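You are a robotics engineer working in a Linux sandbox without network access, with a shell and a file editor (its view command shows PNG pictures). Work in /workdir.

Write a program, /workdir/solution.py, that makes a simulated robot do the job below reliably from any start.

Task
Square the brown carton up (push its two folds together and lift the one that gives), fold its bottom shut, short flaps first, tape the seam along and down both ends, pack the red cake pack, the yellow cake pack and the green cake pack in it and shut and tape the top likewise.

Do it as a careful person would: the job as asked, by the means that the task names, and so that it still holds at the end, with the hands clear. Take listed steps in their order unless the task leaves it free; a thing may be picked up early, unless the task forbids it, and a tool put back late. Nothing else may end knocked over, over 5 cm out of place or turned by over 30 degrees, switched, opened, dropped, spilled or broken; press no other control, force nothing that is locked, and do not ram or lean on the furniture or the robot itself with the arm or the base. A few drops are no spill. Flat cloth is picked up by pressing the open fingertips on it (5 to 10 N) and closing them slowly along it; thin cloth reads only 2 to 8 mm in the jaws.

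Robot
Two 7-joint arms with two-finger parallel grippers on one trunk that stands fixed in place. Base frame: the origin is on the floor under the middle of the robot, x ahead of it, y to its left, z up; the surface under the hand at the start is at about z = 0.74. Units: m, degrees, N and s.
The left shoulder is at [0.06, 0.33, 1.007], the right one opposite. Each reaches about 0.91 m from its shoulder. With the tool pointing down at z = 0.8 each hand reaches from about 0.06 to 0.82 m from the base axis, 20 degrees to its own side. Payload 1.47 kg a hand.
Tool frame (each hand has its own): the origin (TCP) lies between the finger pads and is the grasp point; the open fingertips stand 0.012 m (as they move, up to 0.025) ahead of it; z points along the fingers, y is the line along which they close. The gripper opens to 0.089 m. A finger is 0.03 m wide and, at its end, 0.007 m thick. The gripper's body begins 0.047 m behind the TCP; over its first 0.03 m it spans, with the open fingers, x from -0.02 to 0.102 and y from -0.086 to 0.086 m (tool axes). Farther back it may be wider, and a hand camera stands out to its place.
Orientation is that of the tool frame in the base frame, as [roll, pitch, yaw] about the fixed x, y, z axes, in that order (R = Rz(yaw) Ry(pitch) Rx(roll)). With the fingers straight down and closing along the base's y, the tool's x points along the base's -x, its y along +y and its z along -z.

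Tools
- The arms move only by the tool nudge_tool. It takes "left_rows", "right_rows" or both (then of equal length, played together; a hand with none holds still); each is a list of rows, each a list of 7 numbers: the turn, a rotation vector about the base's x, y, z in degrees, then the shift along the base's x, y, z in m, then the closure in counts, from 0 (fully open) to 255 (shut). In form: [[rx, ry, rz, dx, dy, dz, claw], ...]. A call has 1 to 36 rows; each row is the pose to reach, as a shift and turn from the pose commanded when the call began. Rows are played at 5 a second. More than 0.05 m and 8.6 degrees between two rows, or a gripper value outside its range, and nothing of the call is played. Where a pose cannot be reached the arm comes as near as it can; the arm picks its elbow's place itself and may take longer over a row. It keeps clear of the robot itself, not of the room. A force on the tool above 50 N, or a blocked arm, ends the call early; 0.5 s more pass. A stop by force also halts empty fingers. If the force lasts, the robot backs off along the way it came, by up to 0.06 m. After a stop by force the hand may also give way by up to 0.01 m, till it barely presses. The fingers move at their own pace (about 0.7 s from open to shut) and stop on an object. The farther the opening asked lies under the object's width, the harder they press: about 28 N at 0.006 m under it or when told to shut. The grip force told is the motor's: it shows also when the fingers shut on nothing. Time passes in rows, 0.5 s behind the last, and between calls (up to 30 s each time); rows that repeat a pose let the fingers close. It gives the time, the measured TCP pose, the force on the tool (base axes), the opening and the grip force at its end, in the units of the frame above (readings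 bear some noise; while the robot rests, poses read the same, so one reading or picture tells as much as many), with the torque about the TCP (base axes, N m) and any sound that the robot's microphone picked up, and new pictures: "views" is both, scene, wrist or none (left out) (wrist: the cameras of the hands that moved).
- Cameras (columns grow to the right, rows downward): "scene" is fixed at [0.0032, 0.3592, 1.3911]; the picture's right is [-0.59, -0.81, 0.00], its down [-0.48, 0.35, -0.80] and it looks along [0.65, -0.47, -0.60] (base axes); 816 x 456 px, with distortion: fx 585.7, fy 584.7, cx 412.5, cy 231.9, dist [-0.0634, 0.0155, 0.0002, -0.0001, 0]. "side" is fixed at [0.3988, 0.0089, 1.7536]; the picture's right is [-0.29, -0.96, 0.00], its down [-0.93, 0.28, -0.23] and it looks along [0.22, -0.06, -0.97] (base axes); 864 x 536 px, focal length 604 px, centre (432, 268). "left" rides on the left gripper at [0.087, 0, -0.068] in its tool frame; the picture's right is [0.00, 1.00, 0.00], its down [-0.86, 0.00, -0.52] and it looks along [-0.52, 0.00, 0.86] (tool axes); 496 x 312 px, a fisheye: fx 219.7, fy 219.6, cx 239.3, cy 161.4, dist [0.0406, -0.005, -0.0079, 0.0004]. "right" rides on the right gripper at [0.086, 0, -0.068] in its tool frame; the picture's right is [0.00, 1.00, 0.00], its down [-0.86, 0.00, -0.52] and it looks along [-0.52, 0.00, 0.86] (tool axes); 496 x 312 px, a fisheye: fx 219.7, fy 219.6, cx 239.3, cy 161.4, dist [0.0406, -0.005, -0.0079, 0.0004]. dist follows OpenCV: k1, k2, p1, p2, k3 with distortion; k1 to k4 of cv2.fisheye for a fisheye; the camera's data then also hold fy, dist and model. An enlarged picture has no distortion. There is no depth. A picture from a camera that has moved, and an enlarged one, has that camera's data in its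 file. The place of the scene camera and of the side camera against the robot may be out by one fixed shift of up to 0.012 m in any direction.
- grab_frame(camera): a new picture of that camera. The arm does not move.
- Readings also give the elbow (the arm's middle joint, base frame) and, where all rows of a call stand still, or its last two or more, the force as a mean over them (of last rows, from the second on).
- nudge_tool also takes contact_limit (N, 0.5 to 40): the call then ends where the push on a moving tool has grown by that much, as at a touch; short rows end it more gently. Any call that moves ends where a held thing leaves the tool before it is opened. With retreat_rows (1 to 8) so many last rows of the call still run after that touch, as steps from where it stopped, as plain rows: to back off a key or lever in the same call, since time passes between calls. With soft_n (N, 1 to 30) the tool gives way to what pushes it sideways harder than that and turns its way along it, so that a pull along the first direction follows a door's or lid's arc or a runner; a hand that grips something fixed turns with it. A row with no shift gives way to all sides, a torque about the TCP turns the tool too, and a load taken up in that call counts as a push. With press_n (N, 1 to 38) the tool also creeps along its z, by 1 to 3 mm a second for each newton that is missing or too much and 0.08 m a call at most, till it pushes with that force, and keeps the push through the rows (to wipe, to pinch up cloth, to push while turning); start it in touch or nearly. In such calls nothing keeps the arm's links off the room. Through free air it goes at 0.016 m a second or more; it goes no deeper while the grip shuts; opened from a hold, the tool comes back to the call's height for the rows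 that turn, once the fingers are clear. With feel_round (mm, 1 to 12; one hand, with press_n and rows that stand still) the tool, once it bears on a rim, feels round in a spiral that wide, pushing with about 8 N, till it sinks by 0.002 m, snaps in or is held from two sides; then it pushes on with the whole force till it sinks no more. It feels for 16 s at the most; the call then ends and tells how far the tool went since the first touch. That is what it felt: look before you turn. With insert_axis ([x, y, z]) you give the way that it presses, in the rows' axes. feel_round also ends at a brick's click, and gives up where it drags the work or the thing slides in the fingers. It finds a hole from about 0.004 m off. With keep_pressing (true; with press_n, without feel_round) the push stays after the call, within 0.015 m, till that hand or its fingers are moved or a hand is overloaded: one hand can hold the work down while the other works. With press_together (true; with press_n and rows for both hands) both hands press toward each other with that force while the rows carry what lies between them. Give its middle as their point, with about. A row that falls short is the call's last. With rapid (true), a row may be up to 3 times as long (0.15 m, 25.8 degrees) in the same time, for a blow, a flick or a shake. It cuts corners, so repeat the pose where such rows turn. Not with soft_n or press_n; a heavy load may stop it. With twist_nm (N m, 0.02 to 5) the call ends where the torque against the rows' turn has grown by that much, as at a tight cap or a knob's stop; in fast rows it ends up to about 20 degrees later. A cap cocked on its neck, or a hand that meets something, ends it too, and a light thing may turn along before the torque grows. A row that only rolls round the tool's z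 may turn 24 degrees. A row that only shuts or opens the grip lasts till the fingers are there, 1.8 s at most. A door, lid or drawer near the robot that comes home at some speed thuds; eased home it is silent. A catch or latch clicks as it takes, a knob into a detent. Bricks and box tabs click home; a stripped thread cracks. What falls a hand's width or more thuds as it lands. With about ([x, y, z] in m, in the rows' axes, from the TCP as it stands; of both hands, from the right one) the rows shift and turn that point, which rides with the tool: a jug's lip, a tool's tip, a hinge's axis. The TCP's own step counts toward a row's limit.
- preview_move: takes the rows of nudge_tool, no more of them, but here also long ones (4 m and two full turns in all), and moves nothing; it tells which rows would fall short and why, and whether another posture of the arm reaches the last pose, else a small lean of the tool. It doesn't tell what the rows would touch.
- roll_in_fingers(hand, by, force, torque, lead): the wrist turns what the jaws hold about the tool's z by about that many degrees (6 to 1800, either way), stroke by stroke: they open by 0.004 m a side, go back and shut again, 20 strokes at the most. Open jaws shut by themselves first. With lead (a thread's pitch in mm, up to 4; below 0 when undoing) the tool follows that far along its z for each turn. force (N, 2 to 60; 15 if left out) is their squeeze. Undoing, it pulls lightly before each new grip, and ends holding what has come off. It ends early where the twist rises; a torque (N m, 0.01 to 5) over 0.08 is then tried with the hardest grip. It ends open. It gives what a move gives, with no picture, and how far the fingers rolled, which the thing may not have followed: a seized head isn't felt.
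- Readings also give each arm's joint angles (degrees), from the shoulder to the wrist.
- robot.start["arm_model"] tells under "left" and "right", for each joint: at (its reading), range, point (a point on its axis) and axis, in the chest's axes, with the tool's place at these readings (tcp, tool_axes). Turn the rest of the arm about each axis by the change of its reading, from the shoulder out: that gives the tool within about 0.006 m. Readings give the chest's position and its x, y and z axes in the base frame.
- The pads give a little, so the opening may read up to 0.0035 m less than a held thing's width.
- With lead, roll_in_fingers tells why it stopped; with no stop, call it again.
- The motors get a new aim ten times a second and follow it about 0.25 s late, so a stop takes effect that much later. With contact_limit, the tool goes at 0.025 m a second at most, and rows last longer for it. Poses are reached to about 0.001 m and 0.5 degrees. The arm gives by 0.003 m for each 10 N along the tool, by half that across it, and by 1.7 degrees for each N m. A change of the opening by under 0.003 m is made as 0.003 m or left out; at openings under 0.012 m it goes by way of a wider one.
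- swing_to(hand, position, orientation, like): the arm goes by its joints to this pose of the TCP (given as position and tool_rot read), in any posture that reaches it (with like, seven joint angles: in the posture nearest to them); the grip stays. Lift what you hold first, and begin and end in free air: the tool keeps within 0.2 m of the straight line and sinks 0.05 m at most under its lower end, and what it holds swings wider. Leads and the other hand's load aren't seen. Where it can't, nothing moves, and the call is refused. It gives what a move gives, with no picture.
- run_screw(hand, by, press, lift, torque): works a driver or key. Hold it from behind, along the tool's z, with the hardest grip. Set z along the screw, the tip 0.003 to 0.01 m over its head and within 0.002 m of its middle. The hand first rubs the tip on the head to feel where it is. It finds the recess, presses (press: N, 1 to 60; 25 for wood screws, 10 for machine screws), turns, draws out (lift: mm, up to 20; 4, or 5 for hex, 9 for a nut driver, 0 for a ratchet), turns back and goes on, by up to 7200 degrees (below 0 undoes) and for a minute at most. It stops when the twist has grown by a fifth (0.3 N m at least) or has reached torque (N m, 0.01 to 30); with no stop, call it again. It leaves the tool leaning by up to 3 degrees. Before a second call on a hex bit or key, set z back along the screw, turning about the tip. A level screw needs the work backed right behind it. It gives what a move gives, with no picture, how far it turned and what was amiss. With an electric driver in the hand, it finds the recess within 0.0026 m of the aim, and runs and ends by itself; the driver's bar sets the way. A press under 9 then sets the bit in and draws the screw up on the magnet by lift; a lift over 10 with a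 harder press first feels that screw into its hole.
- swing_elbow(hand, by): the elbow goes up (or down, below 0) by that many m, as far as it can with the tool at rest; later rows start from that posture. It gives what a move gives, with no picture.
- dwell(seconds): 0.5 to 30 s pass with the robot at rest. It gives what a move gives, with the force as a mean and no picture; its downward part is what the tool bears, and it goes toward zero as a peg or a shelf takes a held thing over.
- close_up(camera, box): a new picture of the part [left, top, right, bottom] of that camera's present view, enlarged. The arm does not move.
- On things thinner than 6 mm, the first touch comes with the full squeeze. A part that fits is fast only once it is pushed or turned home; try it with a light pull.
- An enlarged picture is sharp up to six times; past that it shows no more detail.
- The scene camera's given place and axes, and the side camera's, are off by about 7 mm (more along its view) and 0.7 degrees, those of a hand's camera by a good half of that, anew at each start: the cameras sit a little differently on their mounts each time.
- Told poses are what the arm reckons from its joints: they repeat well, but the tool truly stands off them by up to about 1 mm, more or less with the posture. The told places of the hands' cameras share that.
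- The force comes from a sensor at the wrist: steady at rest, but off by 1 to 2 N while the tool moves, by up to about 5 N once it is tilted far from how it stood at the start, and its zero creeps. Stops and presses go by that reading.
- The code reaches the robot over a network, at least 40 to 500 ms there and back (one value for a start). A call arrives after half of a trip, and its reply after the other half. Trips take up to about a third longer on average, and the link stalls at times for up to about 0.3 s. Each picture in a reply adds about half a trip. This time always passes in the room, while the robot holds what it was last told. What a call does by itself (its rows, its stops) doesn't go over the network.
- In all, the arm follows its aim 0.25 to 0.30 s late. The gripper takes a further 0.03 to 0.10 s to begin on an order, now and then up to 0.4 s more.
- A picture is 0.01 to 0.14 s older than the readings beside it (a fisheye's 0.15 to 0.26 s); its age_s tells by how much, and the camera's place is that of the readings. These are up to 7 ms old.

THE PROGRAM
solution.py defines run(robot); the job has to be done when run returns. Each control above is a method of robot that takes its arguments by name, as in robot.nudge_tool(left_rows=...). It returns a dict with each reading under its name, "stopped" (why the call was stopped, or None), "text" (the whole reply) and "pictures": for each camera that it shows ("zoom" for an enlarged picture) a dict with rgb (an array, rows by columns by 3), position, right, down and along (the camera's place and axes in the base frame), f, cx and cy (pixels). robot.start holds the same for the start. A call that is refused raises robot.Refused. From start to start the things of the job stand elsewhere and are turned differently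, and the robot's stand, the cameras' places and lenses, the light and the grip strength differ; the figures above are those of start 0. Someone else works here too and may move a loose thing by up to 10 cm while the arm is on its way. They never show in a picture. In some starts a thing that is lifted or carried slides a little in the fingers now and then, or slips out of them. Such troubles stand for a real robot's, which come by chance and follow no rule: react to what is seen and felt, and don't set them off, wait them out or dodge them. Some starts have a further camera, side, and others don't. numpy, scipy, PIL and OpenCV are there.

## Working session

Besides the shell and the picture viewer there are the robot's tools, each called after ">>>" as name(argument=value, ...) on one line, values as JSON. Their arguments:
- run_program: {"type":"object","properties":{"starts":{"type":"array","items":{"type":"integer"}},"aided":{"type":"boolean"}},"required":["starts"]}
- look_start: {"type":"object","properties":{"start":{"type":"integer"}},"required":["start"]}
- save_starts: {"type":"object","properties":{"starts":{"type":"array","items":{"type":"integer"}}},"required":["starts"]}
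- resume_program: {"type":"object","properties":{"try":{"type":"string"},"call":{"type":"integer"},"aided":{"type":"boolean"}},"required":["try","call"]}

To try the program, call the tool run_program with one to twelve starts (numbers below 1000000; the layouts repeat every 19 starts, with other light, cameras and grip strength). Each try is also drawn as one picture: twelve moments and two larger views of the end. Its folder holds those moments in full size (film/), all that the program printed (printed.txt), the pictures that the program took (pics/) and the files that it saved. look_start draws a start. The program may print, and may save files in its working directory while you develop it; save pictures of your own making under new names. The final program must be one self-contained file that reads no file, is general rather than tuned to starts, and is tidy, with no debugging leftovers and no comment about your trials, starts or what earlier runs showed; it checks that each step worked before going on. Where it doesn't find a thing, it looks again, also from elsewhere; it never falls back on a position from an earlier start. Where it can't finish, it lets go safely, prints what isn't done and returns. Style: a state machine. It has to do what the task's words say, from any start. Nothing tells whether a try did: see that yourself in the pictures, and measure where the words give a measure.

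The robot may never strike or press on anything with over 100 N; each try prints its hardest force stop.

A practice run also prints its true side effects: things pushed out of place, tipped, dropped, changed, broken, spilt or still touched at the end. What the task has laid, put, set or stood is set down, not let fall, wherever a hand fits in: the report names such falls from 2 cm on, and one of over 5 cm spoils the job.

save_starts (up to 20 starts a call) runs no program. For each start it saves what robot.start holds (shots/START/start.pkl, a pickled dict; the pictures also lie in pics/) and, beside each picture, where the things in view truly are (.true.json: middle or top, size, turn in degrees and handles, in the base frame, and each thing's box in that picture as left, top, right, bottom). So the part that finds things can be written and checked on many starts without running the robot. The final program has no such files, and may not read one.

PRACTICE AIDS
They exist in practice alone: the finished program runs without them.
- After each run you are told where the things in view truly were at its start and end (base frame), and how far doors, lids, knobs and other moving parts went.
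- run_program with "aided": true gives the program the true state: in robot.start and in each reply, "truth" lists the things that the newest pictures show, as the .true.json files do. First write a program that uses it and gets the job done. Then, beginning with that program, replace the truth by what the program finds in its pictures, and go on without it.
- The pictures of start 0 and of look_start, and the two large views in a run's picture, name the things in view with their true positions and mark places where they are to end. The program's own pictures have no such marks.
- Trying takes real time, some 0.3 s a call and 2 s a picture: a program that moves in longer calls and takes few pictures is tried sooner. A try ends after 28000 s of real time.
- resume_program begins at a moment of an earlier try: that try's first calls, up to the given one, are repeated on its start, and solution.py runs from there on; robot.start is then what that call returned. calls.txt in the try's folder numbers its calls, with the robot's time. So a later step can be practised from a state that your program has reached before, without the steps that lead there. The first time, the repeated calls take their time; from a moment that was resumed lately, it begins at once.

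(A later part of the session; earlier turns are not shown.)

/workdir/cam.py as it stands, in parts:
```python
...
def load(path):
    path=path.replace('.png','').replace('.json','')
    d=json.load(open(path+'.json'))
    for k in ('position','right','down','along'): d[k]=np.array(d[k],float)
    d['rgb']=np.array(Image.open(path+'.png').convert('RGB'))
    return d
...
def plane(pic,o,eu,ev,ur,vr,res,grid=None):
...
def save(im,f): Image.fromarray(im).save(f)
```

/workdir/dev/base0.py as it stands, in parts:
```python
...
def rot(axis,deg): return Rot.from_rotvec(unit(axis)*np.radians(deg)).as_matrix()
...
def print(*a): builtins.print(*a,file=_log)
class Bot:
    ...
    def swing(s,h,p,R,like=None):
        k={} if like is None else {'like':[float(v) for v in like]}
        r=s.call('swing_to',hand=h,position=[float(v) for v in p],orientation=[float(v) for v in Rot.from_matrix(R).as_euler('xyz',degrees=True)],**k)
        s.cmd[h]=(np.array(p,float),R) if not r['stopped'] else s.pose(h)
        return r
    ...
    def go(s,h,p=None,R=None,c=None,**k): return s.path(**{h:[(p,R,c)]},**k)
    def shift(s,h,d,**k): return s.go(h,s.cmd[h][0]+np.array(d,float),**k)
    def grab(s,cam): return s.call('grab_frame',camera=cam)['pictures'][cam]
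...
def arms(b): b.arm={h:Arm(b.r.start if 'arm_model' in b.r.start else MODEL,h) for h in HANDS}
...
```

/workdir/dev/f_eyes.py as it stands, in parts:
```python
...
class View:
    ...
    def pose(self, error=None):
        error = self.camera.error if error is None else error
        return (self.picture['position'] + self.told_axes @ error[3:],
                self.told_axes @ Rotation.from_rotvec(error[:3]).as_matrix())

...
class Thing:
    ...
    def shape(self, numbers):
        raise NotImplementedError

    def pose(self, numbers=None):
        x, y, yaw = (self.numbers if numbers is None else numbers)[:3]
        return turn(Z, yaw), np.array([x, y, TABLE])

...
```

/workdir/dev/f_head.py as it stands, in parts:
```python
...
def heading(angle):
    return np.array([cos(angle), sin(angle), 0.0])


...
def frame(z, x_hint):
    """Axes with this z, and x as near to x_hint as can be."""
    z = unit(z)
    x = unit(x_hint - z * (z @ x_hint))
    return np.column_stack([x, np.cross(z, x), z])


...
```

```bash
cd /workdir && cat dev/lay.py dev/t0.py dev/t3.py dev/t5.py cam.py mont.py mk.sh last.sh; ls shots/0 shots/0/pics; nproc; free -g
```

```text
import json,glob,numpy as np,cv2
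def things(i):
    T={}
    for f in glob.glob(f'/workdir/shots/{i}/pics/*.true.json'):
        for t in json.load(open(f))['things']: T[t['name']]=t
    return T
if __name__=='__main__':
    s=260;W=int(1.3*s);H=int(1.0*s)
    M=np.full((4*H,5*W,3),255,np.uint8)
    for i in range(19):
        T=things(i);im=M[(i//5)*H:(i//5+1)*H,(i%5)*W:(i%5+1)*W]
        px=lambda p:(int((0.5-p[1])*s),int((1.1-p[0])*s))
        def rect(c,yaw,x0,x1,y0,y1,col):
            a=np.radians(yaw);ex=np.array([np.cos(a),np.sin(a)]);ey=np.array([-ex[1],ex[0]])
            cv2.polylines(im,[np.array([px(np.array(c[:2])+x*ex+y*ey) for x,y in((x0,y0),(x1,y0),(x1,y1),(x0,y1))])],True,col,1,cv2.LINE_AA)
        for x in (.2,.4,.6,.8,1.): cv2.line(im,px((x,.5)),px((x,-.8)),(230,230,230))
        for y in (.4,.2,0,-.2,-.4,-.6): cv2.line(im,px((.1,y)),px((1.1,y)),(230,230,230) if y else (180,180,180))
        for n,t in T.items():
            if n=='brown carton': rect(t['centre'],t['yaw'],-.105,.265,-.127,.127,(0,80,150));rect(t['centre'],t['yaw'],-.105,.105,-.127,.127,(0,80,150))
            elif 'carton' in n and 'leaf' not in n: continue
            elif 'size' in t: rect(t['centre'],t['yaw'],-t['size'][0]/2,t['size'][0]/2,-t['size'][1]/2,t['size'][1]/2,(200,0,0) if 'gun' in n else (0,150,0) if 'pack' in n else (0,0,0))
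        cv2.putText(im,str(i),(3,15),0,.5,(0,0,0));cv2.rectangle(im,(0,0),(W-1,H-1),(0,0,0))
    cv2.imwrite('/workdir/v/a.png',M)
    print({n for i in range(19) for n in things(i) if 'flap' not in n and 'wall' not in n})
import pickle,sys,numpy as np
from scipy.spatial.transform import Rotation as Rot
src=open('/workdir/dev/base0.py').read().replace("_log=open('log.txt','w',buffering=1)","_log=sys.stdout")
exec(src);exec(open('/workdir/dev/kin.py').read())
np.set_printoptions(precision=3,suppress=True,linewidth=170)
S=pickle.load(open('/workdir/shots/0/start.pkl','rb'))
A={h:Arm(S,h) for h in HANDS}
exec(open('/workdir/dev/room.py').read())
sys.path.insert(0,'/workdir/dev');from lay import things
class Fake: pass
def fake(i):
    b=Fake();b.arm=A;b.truth={k.replace('brown carton ',''):v for k,v in things(i).items()};return b
exec(open('/workdir/dev/t0.py').read());exec(open('/workdir/dev/fold.py').read());exec(open('/workdir/dev/gun.py').read())
b=fake(0)
W=[(-.16,.0,86),(-.12,-.04,86),(-.12,0,86),(-.108,.012,83),(-.04,.012,72),(.03,.012,60),(.08,.012,52),(.108,.012,48),(.12,0,48),(.12,-.04,48),(.15,-.01,52),(.17,.04,58)]
def sd(h,n):
    a=A[h];q0=np.random.default_rng(0).uniform(a.lo,a.hi,(6000,7));pts=a.fk(q0)[2]
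    return q0[(pts[:,3,2]>1.1)&(pts[:,3,0]>0)&(pts[:,5,0]>.15)&(q0[:,3]>60)][:n]
qr,ql=sd('right',80),sd('left',20)
hs=list(range(90,141,10));g=grip_of(48,1);held=gun_balls(*g)
for cx,cy,tz in [(x,y,z) for z in (.9135,.834) for x,y in ((.45,-.15),(.52,-.1),(.52,-.2),(.58,-.1),(.58,-.2))]:
    top=np.array([cx,cy,tz]);out=[]
    for h in hs:
        d=heading(h);w=np.cross(Z,d)
        s,Q=rate(b,'right',[[hand_at(top,d,*x,g) for x in W]],FIXED,start=qr);pr=b.parts[0].min()
        if pr<0: out.append('%-26s'%'-');continue
        P,r=balls(A['right'],Q[0,[6,7,9,10,11]],255,held);B=[box(p,np.eye(3),[0,0,0],x) for PP in P for p,x in zip(PP,r)]
        opts=[(s_,w_,dirn,l,cam) for s_,w_ in ((-.05,-.03),(0,-.055),(.05,-.06)) for dirn in (-40,-65,-90) for l in (20,35,50) for cam in (0,90,180,270)]
        def mk(s_,w_,dirn,l,cam):
            e=heading(h+dirn);T=frame(lean(e,l),rot(Z,cam)@e);return [(on_plane(top+d*s_+w*w_,Z,T,200),T,200)]
        s2,_=rate(b,'left',[mk(*o) for o in opts],FIXED+B,start=ql);i=s2.argmax();x=b.parts[i]
        out.append('%3.1f|%4.1f%s %-15s'%(pr,x.min(),'cjre'[x.argmin()],'%d,%d,%d,%d'%(opts[i][0]*100,opts[i][2],opts[i][3],opts[i][4])))
    print(cx,cy,'%.2f'%tz,' '.join(out))
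exec(open('/workdir/dev/t0.py').read())
from PIL import Image
M=np.full((660,800,3),255,np.uint8)
px=lambda a,b:(int((a+1.4)*200),int((1.2-b)*200))
for v in np.arange(-2,3,.5):
    cv2.line(M,px(v,-3),px(v,3),(220,220,220));cv2.line(M,px(-3,v),px(3,v),(220,220,220));cv2.putText(M,str(v),px(v,1.12),0,.4,(0,0,0));cv2.putText(M,str(v),px(-1.39,v),0,.4,(0,0,0))
class ax:
    def plot(a,b,_,ms,c):
        for x,y in zip(a,b): cv2.circle(M,px(x,y),1,dict(teal=(160,160,0),b=(255,0,0),r=(0,0,255),gold=(0,200,230),g=(0,140,0),k=(0,0,0),m=(255,0,255))[c],-1)
for i in range(19):
    S=pickle.load(open(f'/workdir/shots/{i}/start.pkl','rb'));T=things(i)
    for c in HANDS:
        p=S['pictures'][c];im=cv2.GaussianBlur(p['rgb'].astype(np.float32),(0,0),.8)+8
        f=np.log(im[...,[0,2]]/im[...,1:2]);m=(f[...,0]<-.2)&(f[...,0]>-.8)&(f[...,1]<.1)&(f[...,1]>-.4)&(im[...,1]>40)
        ref=np.median(f[m],0);f-=ref
        if c=='right': builtins.print(i,ref.round(2),m.mean().round(2),np.median(im[m],0).round(0),end=' | ')
        s=f[m][::400];ax.plot(*s.T,'.',ms=1,c='teal')
        blue=(f[...,1]>.35)&(f[...,0]<.2);ax.plot(*f[blue][::15].T,'.',ms=1,c='b')
        for n,t in T.items():
            if 'pack' in n or n=='brown carton':
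                g=np.random.default_rng(0).uniform(-1,1,(40,3))*([.06,.024,0] if 'pack' in n else [.1,.11,0])
                u=project(p,np.array(t['centre'])+g@yawR(t['yaw']).T+Z*(.019 if 'pack' in n else .006)).round().astype(int)
                u=u[(u[:,0]>5)&(u[:,0]<490)&(u[:,1]>2)&(u[:,1]<205)]
                ax.plot(*f[u[:,1],u[:,0]].T,'.',ms=2,c={'r':'r','y':'gold','g':'g','b':'k'}[n[0]])
            if 'gun' in n:
                a=np.linspace(0,6.28,40);u=project(p,np.array(t['centre'])+np.c_[.033+.045*np.cos(a),.01+.045*np.sin(a),0*a+.025]@yawR(t['yaw']).T).round().astype(int)
                u=u[(u[:,0]>5)&(u[:,0]<490)&(u[:,1]>2)&(u[:,1]<225)];ax.plot(*f[u[:,1],u[:,0]].T,'.',ms=3,c='m')
cv2.imwrite('/workdir/v/a.png',M)
print();print(S['pictures']['left'].keys())
import numpy as np, json, cv2, pickle
from PIL import Image, ImageDraw
def load(path):
    path=path.replace('.png','').replace('.json','')
    d=json.load(open(path+'.json'))
    for k in ('position','right','down','along'): d[k]=np.array(d[k],float)
    d['rgb']=np.array(Image.open(path+'.png').convert('RGB'))
    return d
def project(pic,P):
    P=np.asarray(P,float); d=P-pic['position']
    x,y,z=d@pic['right'],d@pic['down'],d@pic['along']
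    k=pic.get('dist')
    if pic.get('model')=='fisheye':
        r=np.hypot(x,y)+1e-12;t=np.arctan2(r,z);t2=t*t
        s=t*(1+t2*(k[0]+t2*(k[1]+t2*(k[2]+t2*k[3]))))/r;u,v=x*s,y*s
    else:
        z=np.where(z>1e-3,z,np.nan);u,v=x/z,y/z
        if k is not None:
            r2=u*u+v*v;s=1+r2*(k[0]+r2*(k[1]+r2*k[4]))
            u,v=u*s+2*k[2]*u*v+k[3]*(r2+2*u*u),v*s+k[2]*(r2+2*v*v)+2*k[3]*u*v
    return np.stack([u*pic['f']+pic['cx'],v*pic.get('fy',pic['f'])+pic['cy']],-1)
def ray(pic,uv):
    uv=np.asarray(uv,float).reshape(-1,1,2)
    K=np.array([[pic['f'],0,pic['cx']],[0,pic.get('fy',pic['f']),pic['cy']],[0,0,1]])
    k=pic.get('dist')
    if pic.get('model')=='fisheye': n=cv2.fisheye.undistortPoints(uv,K,np.array(k,float))
    else: n=cv2.undistortPoints(uv,K,None if k is None else np.array(k,float))
    n=n.reshape(-1,2); d=n[:,:1]*pic['right']+n[:,1:]*pic['down']+pic['along']
    return d/np.linalg.norm(d,axis=1,keepdims=True)
def back(pic,uv,z):
    d=ray(pic,uv);return pic['position']+d*((z-pic['position'][2])/d[:,2])[:,None]
def plane(pic,o,eu,ev,ur,vr,res,grid=None):
    u=np.arange(ur[0],ur[1],res);v=np.arange(vr[1],vr[0],-res)
    U,V=np.meshgrid(u,v);P=np.array(o)+U[...,None]*np.array(eu)+V[...,None]*np.array(ev)
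    q=np.nan_to_num(project(pic,P),nan=-9).astype(np.float32)
    im=cv2.remap(pic['rgb'],q[...,0],q[...,1],cv2.INTER_CUBIC)
    if grid:
        ov=im.copy()
        for a in np.arange(np.ceil(ur[0]/grid)*grid,ur[1],grid):
            c=int(round((a-ur[0])/res));cv2.line(ov,(c,0),(c,im.shape[0]),(255,255,255),1)
        for a in np.arange(np.ceil(vr[0]/grid)*grid,vr[1],grid):
            c=int(round((vr[1]-a)/res));cv2.line(ov,(0,c),(im.shape[1],c),(255,255,255),1)
        im=cv2.addWeighted(im,.75,ov,.25,0)
        for a in np.arange(np.ceil(ur[0]/grid)*grid,ur[1],grid):
            cv2.putText(im,'%d'%round(a*1000),(int((a-ur[0])/res)+1,10),0,.35,(255,255,0),1)
        for a in np.arange(np.ceil(vr[0]/grid)*grid,vr[1],grid):
            cv2.putText(im,'%d'%round(a*1000),(1,int((vr[1]-a)/res)-1),0,.35,(255,255,0),1)
    return im
def tri(pics,uvs):
    A=np.zeros((3,3));b=np.zeros(3)
    for p,uv in zip(pics,uvs):
        d=ray(p,uv)[0];M=np.eye(3)-np.outer(d,d);A+=M;b+=M@p['position']
    X=np.linalg.solve(A,b)
    return X,[float(np.linalg.norm(project(p,X)-uv)) for p,uv in zip(pics,uvs)]
def save(im,f): Image.fromarray(im).save(f)
import sys
from PIL import Image, ImageDraw
def mont(files,out,cols,scale=1.0,labels=None,crop=None):
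    ims=[Image.open(f).convert('RGB') for f in files]
    if crop: ims=[i.crop(crop) for i in ims]
    w=int(max(i.width for i in ims)*scale);h=int(max(i.height for i in ims)*scale)
    rows=(len(ims)+cols-1)//cols
    M=Image.new('RGB',(w*cols,h*rows))
    for k,i in enumerate(ims):
        i=i.resize((int(i.width*scale),int(i.height*scale)),Image.LANCZOS)
        d=ImageDraw.Draw(i); d.text((3,3),labels[k] if labels else files[k][-28:],fill=(255,255,0))
        M.paste(i,((k%cols)*w,(k//cols)*h))
    M.save(out)
if __name__=='__main__':
    mont(sys.argv[4:],sys.argv[1],int(sys.argv[2]),float(sys.argv[3]))
#!/bin/bash
cd /workdir; cat $(for f in "$@"; do echo dev/$f.py; done) > solution.py; python3 -m py_compile solution.py
#!/bin/bash
ls -d /workdir/runs/* | tail -${1:-1} | head -1
shots/0:
pics
start.pkl

shots/0/pics:
000_left.json
000_left.png
000_left.true.json
000_right.json
000_right.png
000_right.true.json
000_scene.json
000_scene.png
000_scene.true.json
000_side.json
000_side.png
000_side.true.json
2
               total        used        free      shared  buff/cache   available
Mem:               3           0           3           0           0           3
Swap:              0           0           0
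```

```bash
cd /workdir && python3 mont.py v/a.png 2 1.0 shots/0/pics/000_left.png shots/0/pics/000_right.png shots/9/pics/000_left.png shots/9/pics/000_right.png shots/11/pics/000_left.png shots/11/pics/000_right.png && python3 - <<'E'
import pickle,json
S=pickle.load(open('/workdir/shots/3/start.pkl','rb'))
print([k for k in S]); print(S['pictures'].keys())
for i in range(19):
    S=pickle.load(open(f'/workdir/shots/{i}/start.pkl','rb'))
    print(i,list(S['pictures']),S['left_position'],S['left_tool_rot'],S['right_position'],S['right_tool_rot'],S['chest position'])
E
```

```text
['stopped', 'text', 'time_s', 'left_position', 'left_tool_rot', 'left_force', 'left_torque', 'left_width', 'left_finger_force', 'left_joint angles', 'left_elbow', 'right_position', 'right_tool_rot', 'right_force', 'right_torque', 'right_width', 'right_finger_force', 'right_joint angles', 'right_elbow', 'chest position', 'chest axes', 'pictures', 'arm_model']
dict_keys(['scene', 'right', 'left', 'side'])
0 ['scene', 'right', 'left', 'side'] [0.4937, 0.2013, 0.9926] [180.0, -0.1, 179.9] [0.4162, -0.2036, 1.0505] [-180.0, 0.1, 179.9] [0.0001, -0.0002, 1.0069]
1 ['scene', 'right', 'left', 'side'] [0.5384, 0.3329, 1.0129] [180.0, 0.1, 180.0] [0.4382, -0.1465, 1.051] [-179.9, 0.0, 180.0] [0.0001, -0.0001, 1.0071]
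2 ['scene', 'right', 'left', 'side'] [0.4654, 0.3312, 1.0185] [180.0, 0.0, -179.9] [0.4485, -0.1148, 1.0536] [180.0, 0.1, -180.0] [0.0001, 0.0001, 1.0071]
3 ['scene', 'right', 'left', 'side'] [0.4423, 0.1369, 0.9878] [-180.0, 0.0, 180.0] [0.4059, -0.2221, 1.0413] [180.0, 0.0, -180.0] [-0.0, -0.0, 1.0069]
4 ['scene', 'right', 'left', 'side'] [0.4796, 0.2351, 1.0134] [-179.9, 0.1, -180.0] [0.4219, -0.1903, 1.0294] [180.0, 0.0, 180.0] [-0.0001, 0.0, 1.0071]
5 ['scene', 'right', 'left', 'side'] [0.4663, 0.2337, 0.977] [-180.0, 0.0, 180.0] [0.4523, -0.0973, 1.0479] [180.0, 0.0, 180.0] [-0.0001, -0.0, 1.0068]
6 ['scene', 'right', 'left', 'side'] [0.4394, 0.1464, 1.0617] [-179.9, 0.0, -180.0] [0.6022, -0.2766, 1.0054] [180.0, 0.1, -179.9] [-0.0, -0.0, 1.007]
7 ['scene', 'right', 'left', 'side'] [0.4865, 0.3318, 1.0246] [179.8, 0.0, -179.9] [0.4402, -0.1413, 1.0583] [-180.0, -0.1, -180.0] [-0.0001, -0.0, 1.007]
8 ['scene', 'right', 'left', 'side'] [0.3829, 0.0805, 1.0623] [-179.9, 0.1, 179.9] [0.42, -0.1943, 1.0564] [-180.0, 0.1, 180.0] [0.0, -0.0, 1.007]
9 ['scene', 'right', 'left', 'side'] [0.4217, 0.1914, 1.0607] [-179.9, 0.0, -180.0] [0.3652, -0.1416, 1.08] [180.0, 0.0, -180.0] [0.0001, -0.0, 1.0071]
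10 ['scene', 'right', 'left', 'side'] [0.4418, 0.1386, 1.0234] [-179.9, 0.0, -179.8] [0.4627, -0.215, 0.9763] [179.7, -0.2, 179.6] [0.0, -0.0001, 1.007]
11 ['scene', 'right', 'left', 'side'] [0.3807, 0.0908, 1.0825] [180.0, 0.0, 179.9] [0.4006, -0.2322, 1.0681] [-179.9, 0.0, 179.9] [0.0, -0.0001, 1.007]
12 ['scene', 'right', 'left', 'side'] [0.4417, 0.1381, 1.0553] [-180.0, 0.0, 180.0] [0.4015, -0.2305, 1.0355] [-180.0, 0.0, 179.9] [-0.0001, -0.0001, 1.007]
13 ['scene', 'right', 'left', 'side'] [0.4367, 0.1536, 0.9942] [-180.0, 0.0, -180.0] [0.5209, -0.3197, 0.981] [180.0, 0.0, 179.9] [-0.0, -0.0001, 1.0069]
14 ['scene', 'right', 'left', 'side'] [0.3988, 0.2353, 1.0493] [-180.0, 0.1, -180.0] [0.4408, -0.1419, 1.0109] [-179.9, 0.0, 179.9] [0.0001, -0.0, 1.0071]
15 ['scene', 'right', 'left', 'side'] [0.5096, 0.179, 0.9856] [180.0, 0.0, 180.0] [0.4053, -0.2229, 1.0551] [-179.9, 0.0, 179.9] [-0.0, 0.0001, 1.007]
16 ['scene', 'right', 'left', 'side'] [0.4276, 0.1775, 1.0299] [179.9, -0.1, 179.8] [0.3752, -0.1122, 1.0782] [-180.0, -0.1, 179.9] [0.0001, 0.0, 1.007]
17 ['scene', 'right', 'left', 'side'] [0.3763, 0.2696, 1.0792] [179.9, 0.0, 180.0] [0.3688, -0.1308, 1.0743] [179.9, -0.1, 180.0] [0.0, 0.0, 1.0071]
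18 ['scene', 'right', 'left', 'side'] [0.4503, 0.1079, 1.0194] [-180.0, 0.0, 180.0] [0.4815, -0.292, 1.0147] [-180.0, 0.1, -179.9] [0.0001, 0.0001, 1.0072]
```

View /workdir/v/a.png

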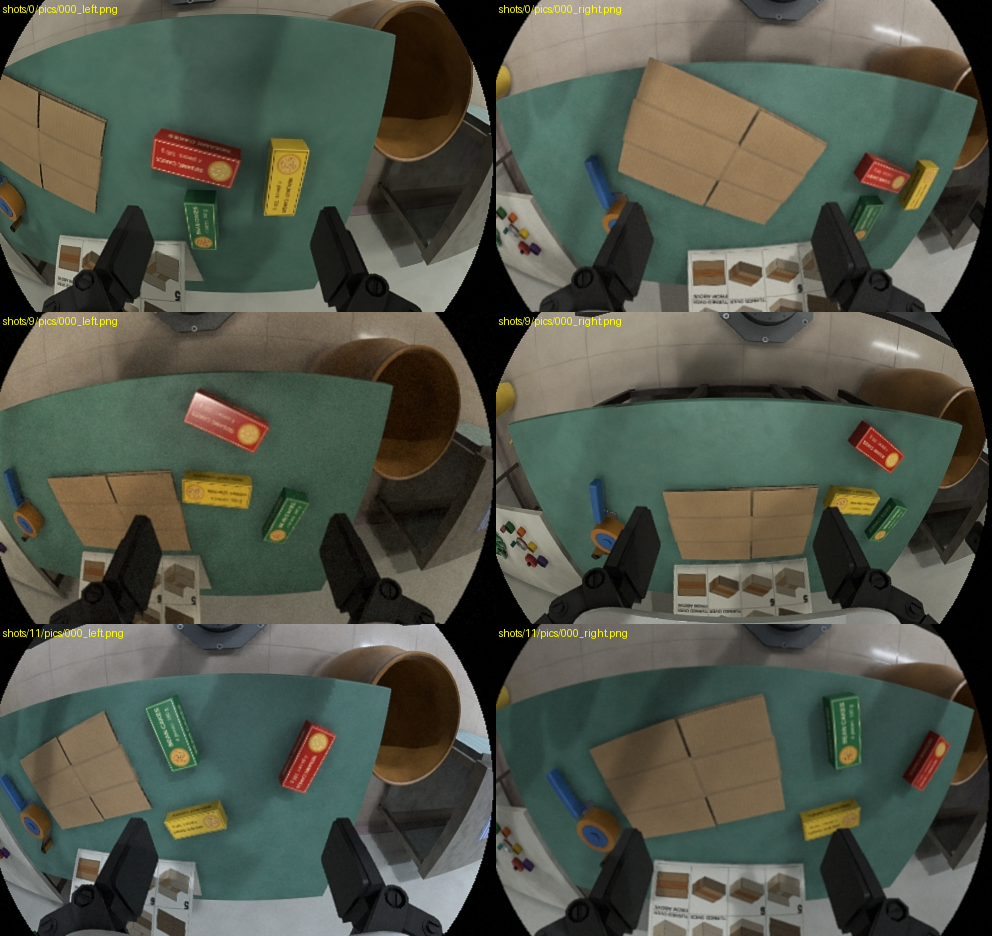

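```bash
cd /workdir && cat > dev/e23.py <<'E'
def run(robot):
    b=Bot(robot);arms(b)
    c=b.truth['brown carton'];ex=heading(c['yaw']);o=np.array([*c['centre'][:2],0.74])+ex*.08
    def st(tag):
        b.grab('right');c=b.truth['brown carton'];m=np.array(c['centre'])+heading(c['yaw'])*.08
        print(tag,'mid',m.round(4),'yaw',c['yaw'],'tcp',b.last['right_position'],b.last['right_force'],b.last['right_torque'],b.last['stopped'])
    T=frame(-Z,-np.cross(Z,ex))
    b.swing('right',o+Z*.1,T);b.go('right',o+Z*.03);st('hover')
    b.shift('right',-Z*.02,v=.015,contact_limit=3);st('touch')
    p=b.pose('right')[0];b.go('right',p-Z*.002,v=.02);st('press')
    b.shift('right',[-.03,.03,0],v=.06);st('shift')
    b.go('right',R=rot(Z,20)@T,w=20);st('turn20')
    b.go('right',b.cmd['right'][0]+[0,.03,0],rot(Z,40)@T,w=20);st('turn40+shift')
    b.shift('right',-Z*.002);st('more')
    b.go('right',R=rot(Z,10)@T,w=20);st('turn10')
    b.shift('right',Z*.08);st('off')
E
./mk.sh base0 kin room fold gun e23
```

```text
(no output)
```

>>> run_program(starts=[0], aided=true)

```text
start 0: the program ran to its end; ended at 16 s after 19 calls; force stops 0; side effects: none; picture: runs/032_start0/film.png
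truly, at the start (base frame, m): brown carton middle [0.583, -0.168, 0.742], turned -117.0 degrees; red cake pack middle [0.583, 0.136, 0.759], turned -107.0 degrees; brown carton inside top [0.547, -0.15, 0.823], turned -117.0 degrees; yellow cake pack middle [0.624, 0.28, 0.759], turned -2.0 degrees; green cake pack middle [0.728, 0.133, 0.759], turned 178.0 degrees; brown carton back bottom flap middle [0.433, -0.271, 0.751], turned to 0.0 degrees (shut 90.0, open 0.0); brown carton right bottom flap middle [0.425, -0.295, 0.745], turned to -0.0 degrees (shut 90.0, open 0.0); brown carton front bottom flap middle [0.506, -0.128, 0.742], turned to 0.0 degrees (shut 90.0, open 0.0); brown carton back wall middle [0.51, -0.31, 0.751], turned to 178.0 degrees (shut 90.0, open 0.0); brown carton left bottom flap middle [0.521, -0.108, 0.748], turned to 0.0 degrees (shut 90.0, open 0.0); brown carton left wall middle [0.594, -0.145, 0.748], turned to 2.0 degrees (shut 90.0, open 0.0); brown carton back top flap middle [0.587, -0.349, 0.751], turned to 0.0 degrees (shut 90.0, open 0.0); brown carton front top flap middle [0.66, -0.207, 0.742], turned to 0.0 degrees (shut 90.0, open 0.0); brown carton left top flap middle [0.668, -0.183, 0.748], turned to 0.0 degrees (shut 90.0, open 0.0)
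truly, at the end (base frame, m): brown carton middle [0.543, -0.102, 0.742], turned -107.0 degrees; red cake pack middle [0.583, 0.136, 0.759], turned -107.0 degrees; brown carton inside top [0.505, -0.091, 0.823], turned -107.0 degrees; yellow cake pack middle [0.624, 0.28, 0.759], turned -2.0 degrees; green cake pack middle [0.728, 0.133, 0.759], turned 178.0 degrees; brown carton back wall middle [0.497, -0.255, 0.751], turned to 178.0 degrees (shut 90.0, open 0.0); brown carton left wall middle [0.55, -0.078, 0.748], turned to 2.0 degrees (shut 90.0, open 0.0); brown carton back bottom flap middle [0.415, -0.231, 0.751], turned to 0.0 degrees (shut 90.0, open 0.0); brown carton back top flap middle [0.58, -0.28, 0.751], turned to 0.0 degrees (shut 90.0, open 0.0); brown carton front bottom flap middle [0.46, -0.077, 0.742], turned to 0.0 degrees (shut 90.0, open 0.0); brown carton front top flap middle [0.626, -0.126, 0.742], turned to 0.0 degrees (shut 90.0, open 0.0); brown carton left bottom flap middle [0.471, -0.054, 0.748], turned to 0.0 degrees (shut 90.0, open 0.0); brown carton right bottom flap middle [0.411, -0.256, 0.745], turned to -0.0 degrees (shut 90.0, open 0.0); brown carton left top flap middle [0.629, -0.101, 0.748], turned to 0.0 degrees (shut 90.0, open 0.0); blue tape gun middle [0.686, -0.49, 0.769], turned 0.0 degrees; leaflet middle [0.931, -0.12, 0.873], turned -84.0 degrees
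truly, parts that move: brown carton back bottom flap turns from 90 (shut) to 0 (open) degrees: 0 at the start, 0 to 0 on the way, 0 at the end; brown carton right bottom flap turns from 90 (shut) to 0 (open) degrees: -0 at the start, -0 to -0 on the way, -0 at the end; brown carton front bottom flap turns from 90 (shut) to 0 (open) degrees: 0 at the start, 0 to 0 on the way, 0 at the end; brown carton back wall turns from 90 (shut) to 0 (open) degrees: 178 at the start, 178 to 178 on the way, 178 at the end; brown carton left bottom flap turns from 90 (shut) to 0 (open) degrees: 0 at the start, 0 to 0 on the way, 0 at the end; brown carton left wall turns from 90 (shut) to 0 (open) degrees: 2 at the start, 2 to 2 on the way, 2 at the end; brown carton back top flap turns from 90 (shut) to 0 (open) degrees: 0 at the start, 0 to 0 on the way, 0 at the end; brown carton front top flap turns from 90 (shut) to 0 (open) degrees: 0 at the start, 0 to 0 on the way, 0 at the end
```

```bash
cd /workdir && cat $(./last.sh)/log.txt
```

```text
hover mid [ 0.5467 -0.2393  0.742 ] yaw -117.0 tcp [0.5466, -0.2394, 0.7695] [0.0, 0.0, 0.1] [0.0, 0.01, 0.01] None
  stopped: stopped in row 4 (right hand): the force on the tool changed by as much as was asked; the 
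touch mid [ 0.5467 -0.2393  0.742 ] yaw -117.0 tcp [0.5471, -0.2394, 0.765] [-0.3, 0.0, 0.7] [-0.02, -0.01, 0.0] stopped in row 4 (right hand): the force on the tool changed by as much as was asked; the commanded pose now lies on the row's line, as far along as the tool got
press mid [ 0.5467 -0.2393  0.742 ] yaw -117.0 tcp [0.5472, -0.2394, 0.7648] [-1.2, -0.1, 3.5] [-0.11, 0.06, -0.02] None
shift mid [ 0.5197 -0.2103  0.742 ] yaw -117.0 tcp [0.5185, -0.2101, 0.765] [1.4, -1.2, 3.3] [-0.11, 0.05, 0.05] None
turn20 mid [ 0.5181 -0.2088  0.742 ] yaw -100.0 tcp [0.517, -0.2089, 0.7649] [-1.4, -0.2, 4.6] [-0.12, 0.1, -0.07] None
turn40+shift mid [ 0.5193 -0.1795  0.743 ] yaw -79.0 tcp [0.5172, -0.1798, 0.765] [-1.9, -1.0, 5.3] [-0.21, 0.03, -0.04] None
more mid [ 0.5193 -0.1795  0.742 ] yaw -79.0 tcp [0.5173, -0.1798, 0.7649] [-2.2, -1.3, 8.3] [-0.25, -0.01, -0.04] None
turn10 mid [ 0.5209 -0.1789  0.742 ] yaw -106.0 tcp [0.5187, -0.1794, 0.7645] [0.7, -1.2, 6.9] [-0.11, 0.09, 0.16] None
off mid [ 0.5196 -0.1785  0.742 ] yaw -107.0 tcp [0.5164, -0.1794, 0.8413] [-0.1, 0.0, 0.1] [-0.01, -0.01, -0.01] None
```

```bash
cd /workdir
ls runs/026_start0/pics | head -30; python3 - <<'E'
import cam,glob,json,numpy as np
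ims=[]
for f in sorted(glob.glob('/workdir/runs/026_start0/pics/*_right.png'))[-6:]: print(f,json.load(open(f[:-4]+'.json'))['position'])
E
```

```text
166_scene.json
166_scene.png
167_side.json
167_side.png
168_scene.json
168_scene.png
171_right.json
171_right.png
177_right.json
177_right.png
181_right.json
181_right.png
182_right.json
182_right.png
184_right.json
184_right.png
/workdir/runs/026_start0/pics/171_right.png [0.5604, -0.6065, 1.0172]
/workdir/runs/026_start0/pics/177_right.png [0.62, -0.5076, 0.8787]
/workdir/runs/026_start0/pics/181_right.png [0.6192, -0.5071, 1.0986]
/workdir/runs/026_start0/pics/182_right.png [0.6195, -0.5073, 1.0988]
/workdir/runs/026_start0/pics/184_right.png [0.6197, -0.5073, 1.0989]
```

```bash
cd /workdir && python3 - <<'E'
import cam,numpy as np,cv2
p=cam.load('/workdir/runs/026_start0/pics/171_right.png');q=cam.load('/workdir/runs/026_start0/pics/182_right.png')
a=cam.plane(p,[.686,-.490,.79],[1,0,0],[0,1,0],(-.17,.17),(-.09,.09),.00045,grid=.02)
M=np.zeros((720,1000,3),np.uint8);M[:a.shape[0],:a.shape[1]]=a;M[405:717,:496]=p['rgb'];M[405:717,500:996]=q['rgb'];cam.save(M,'v/a.png')
E
```

```text
(no output)
```

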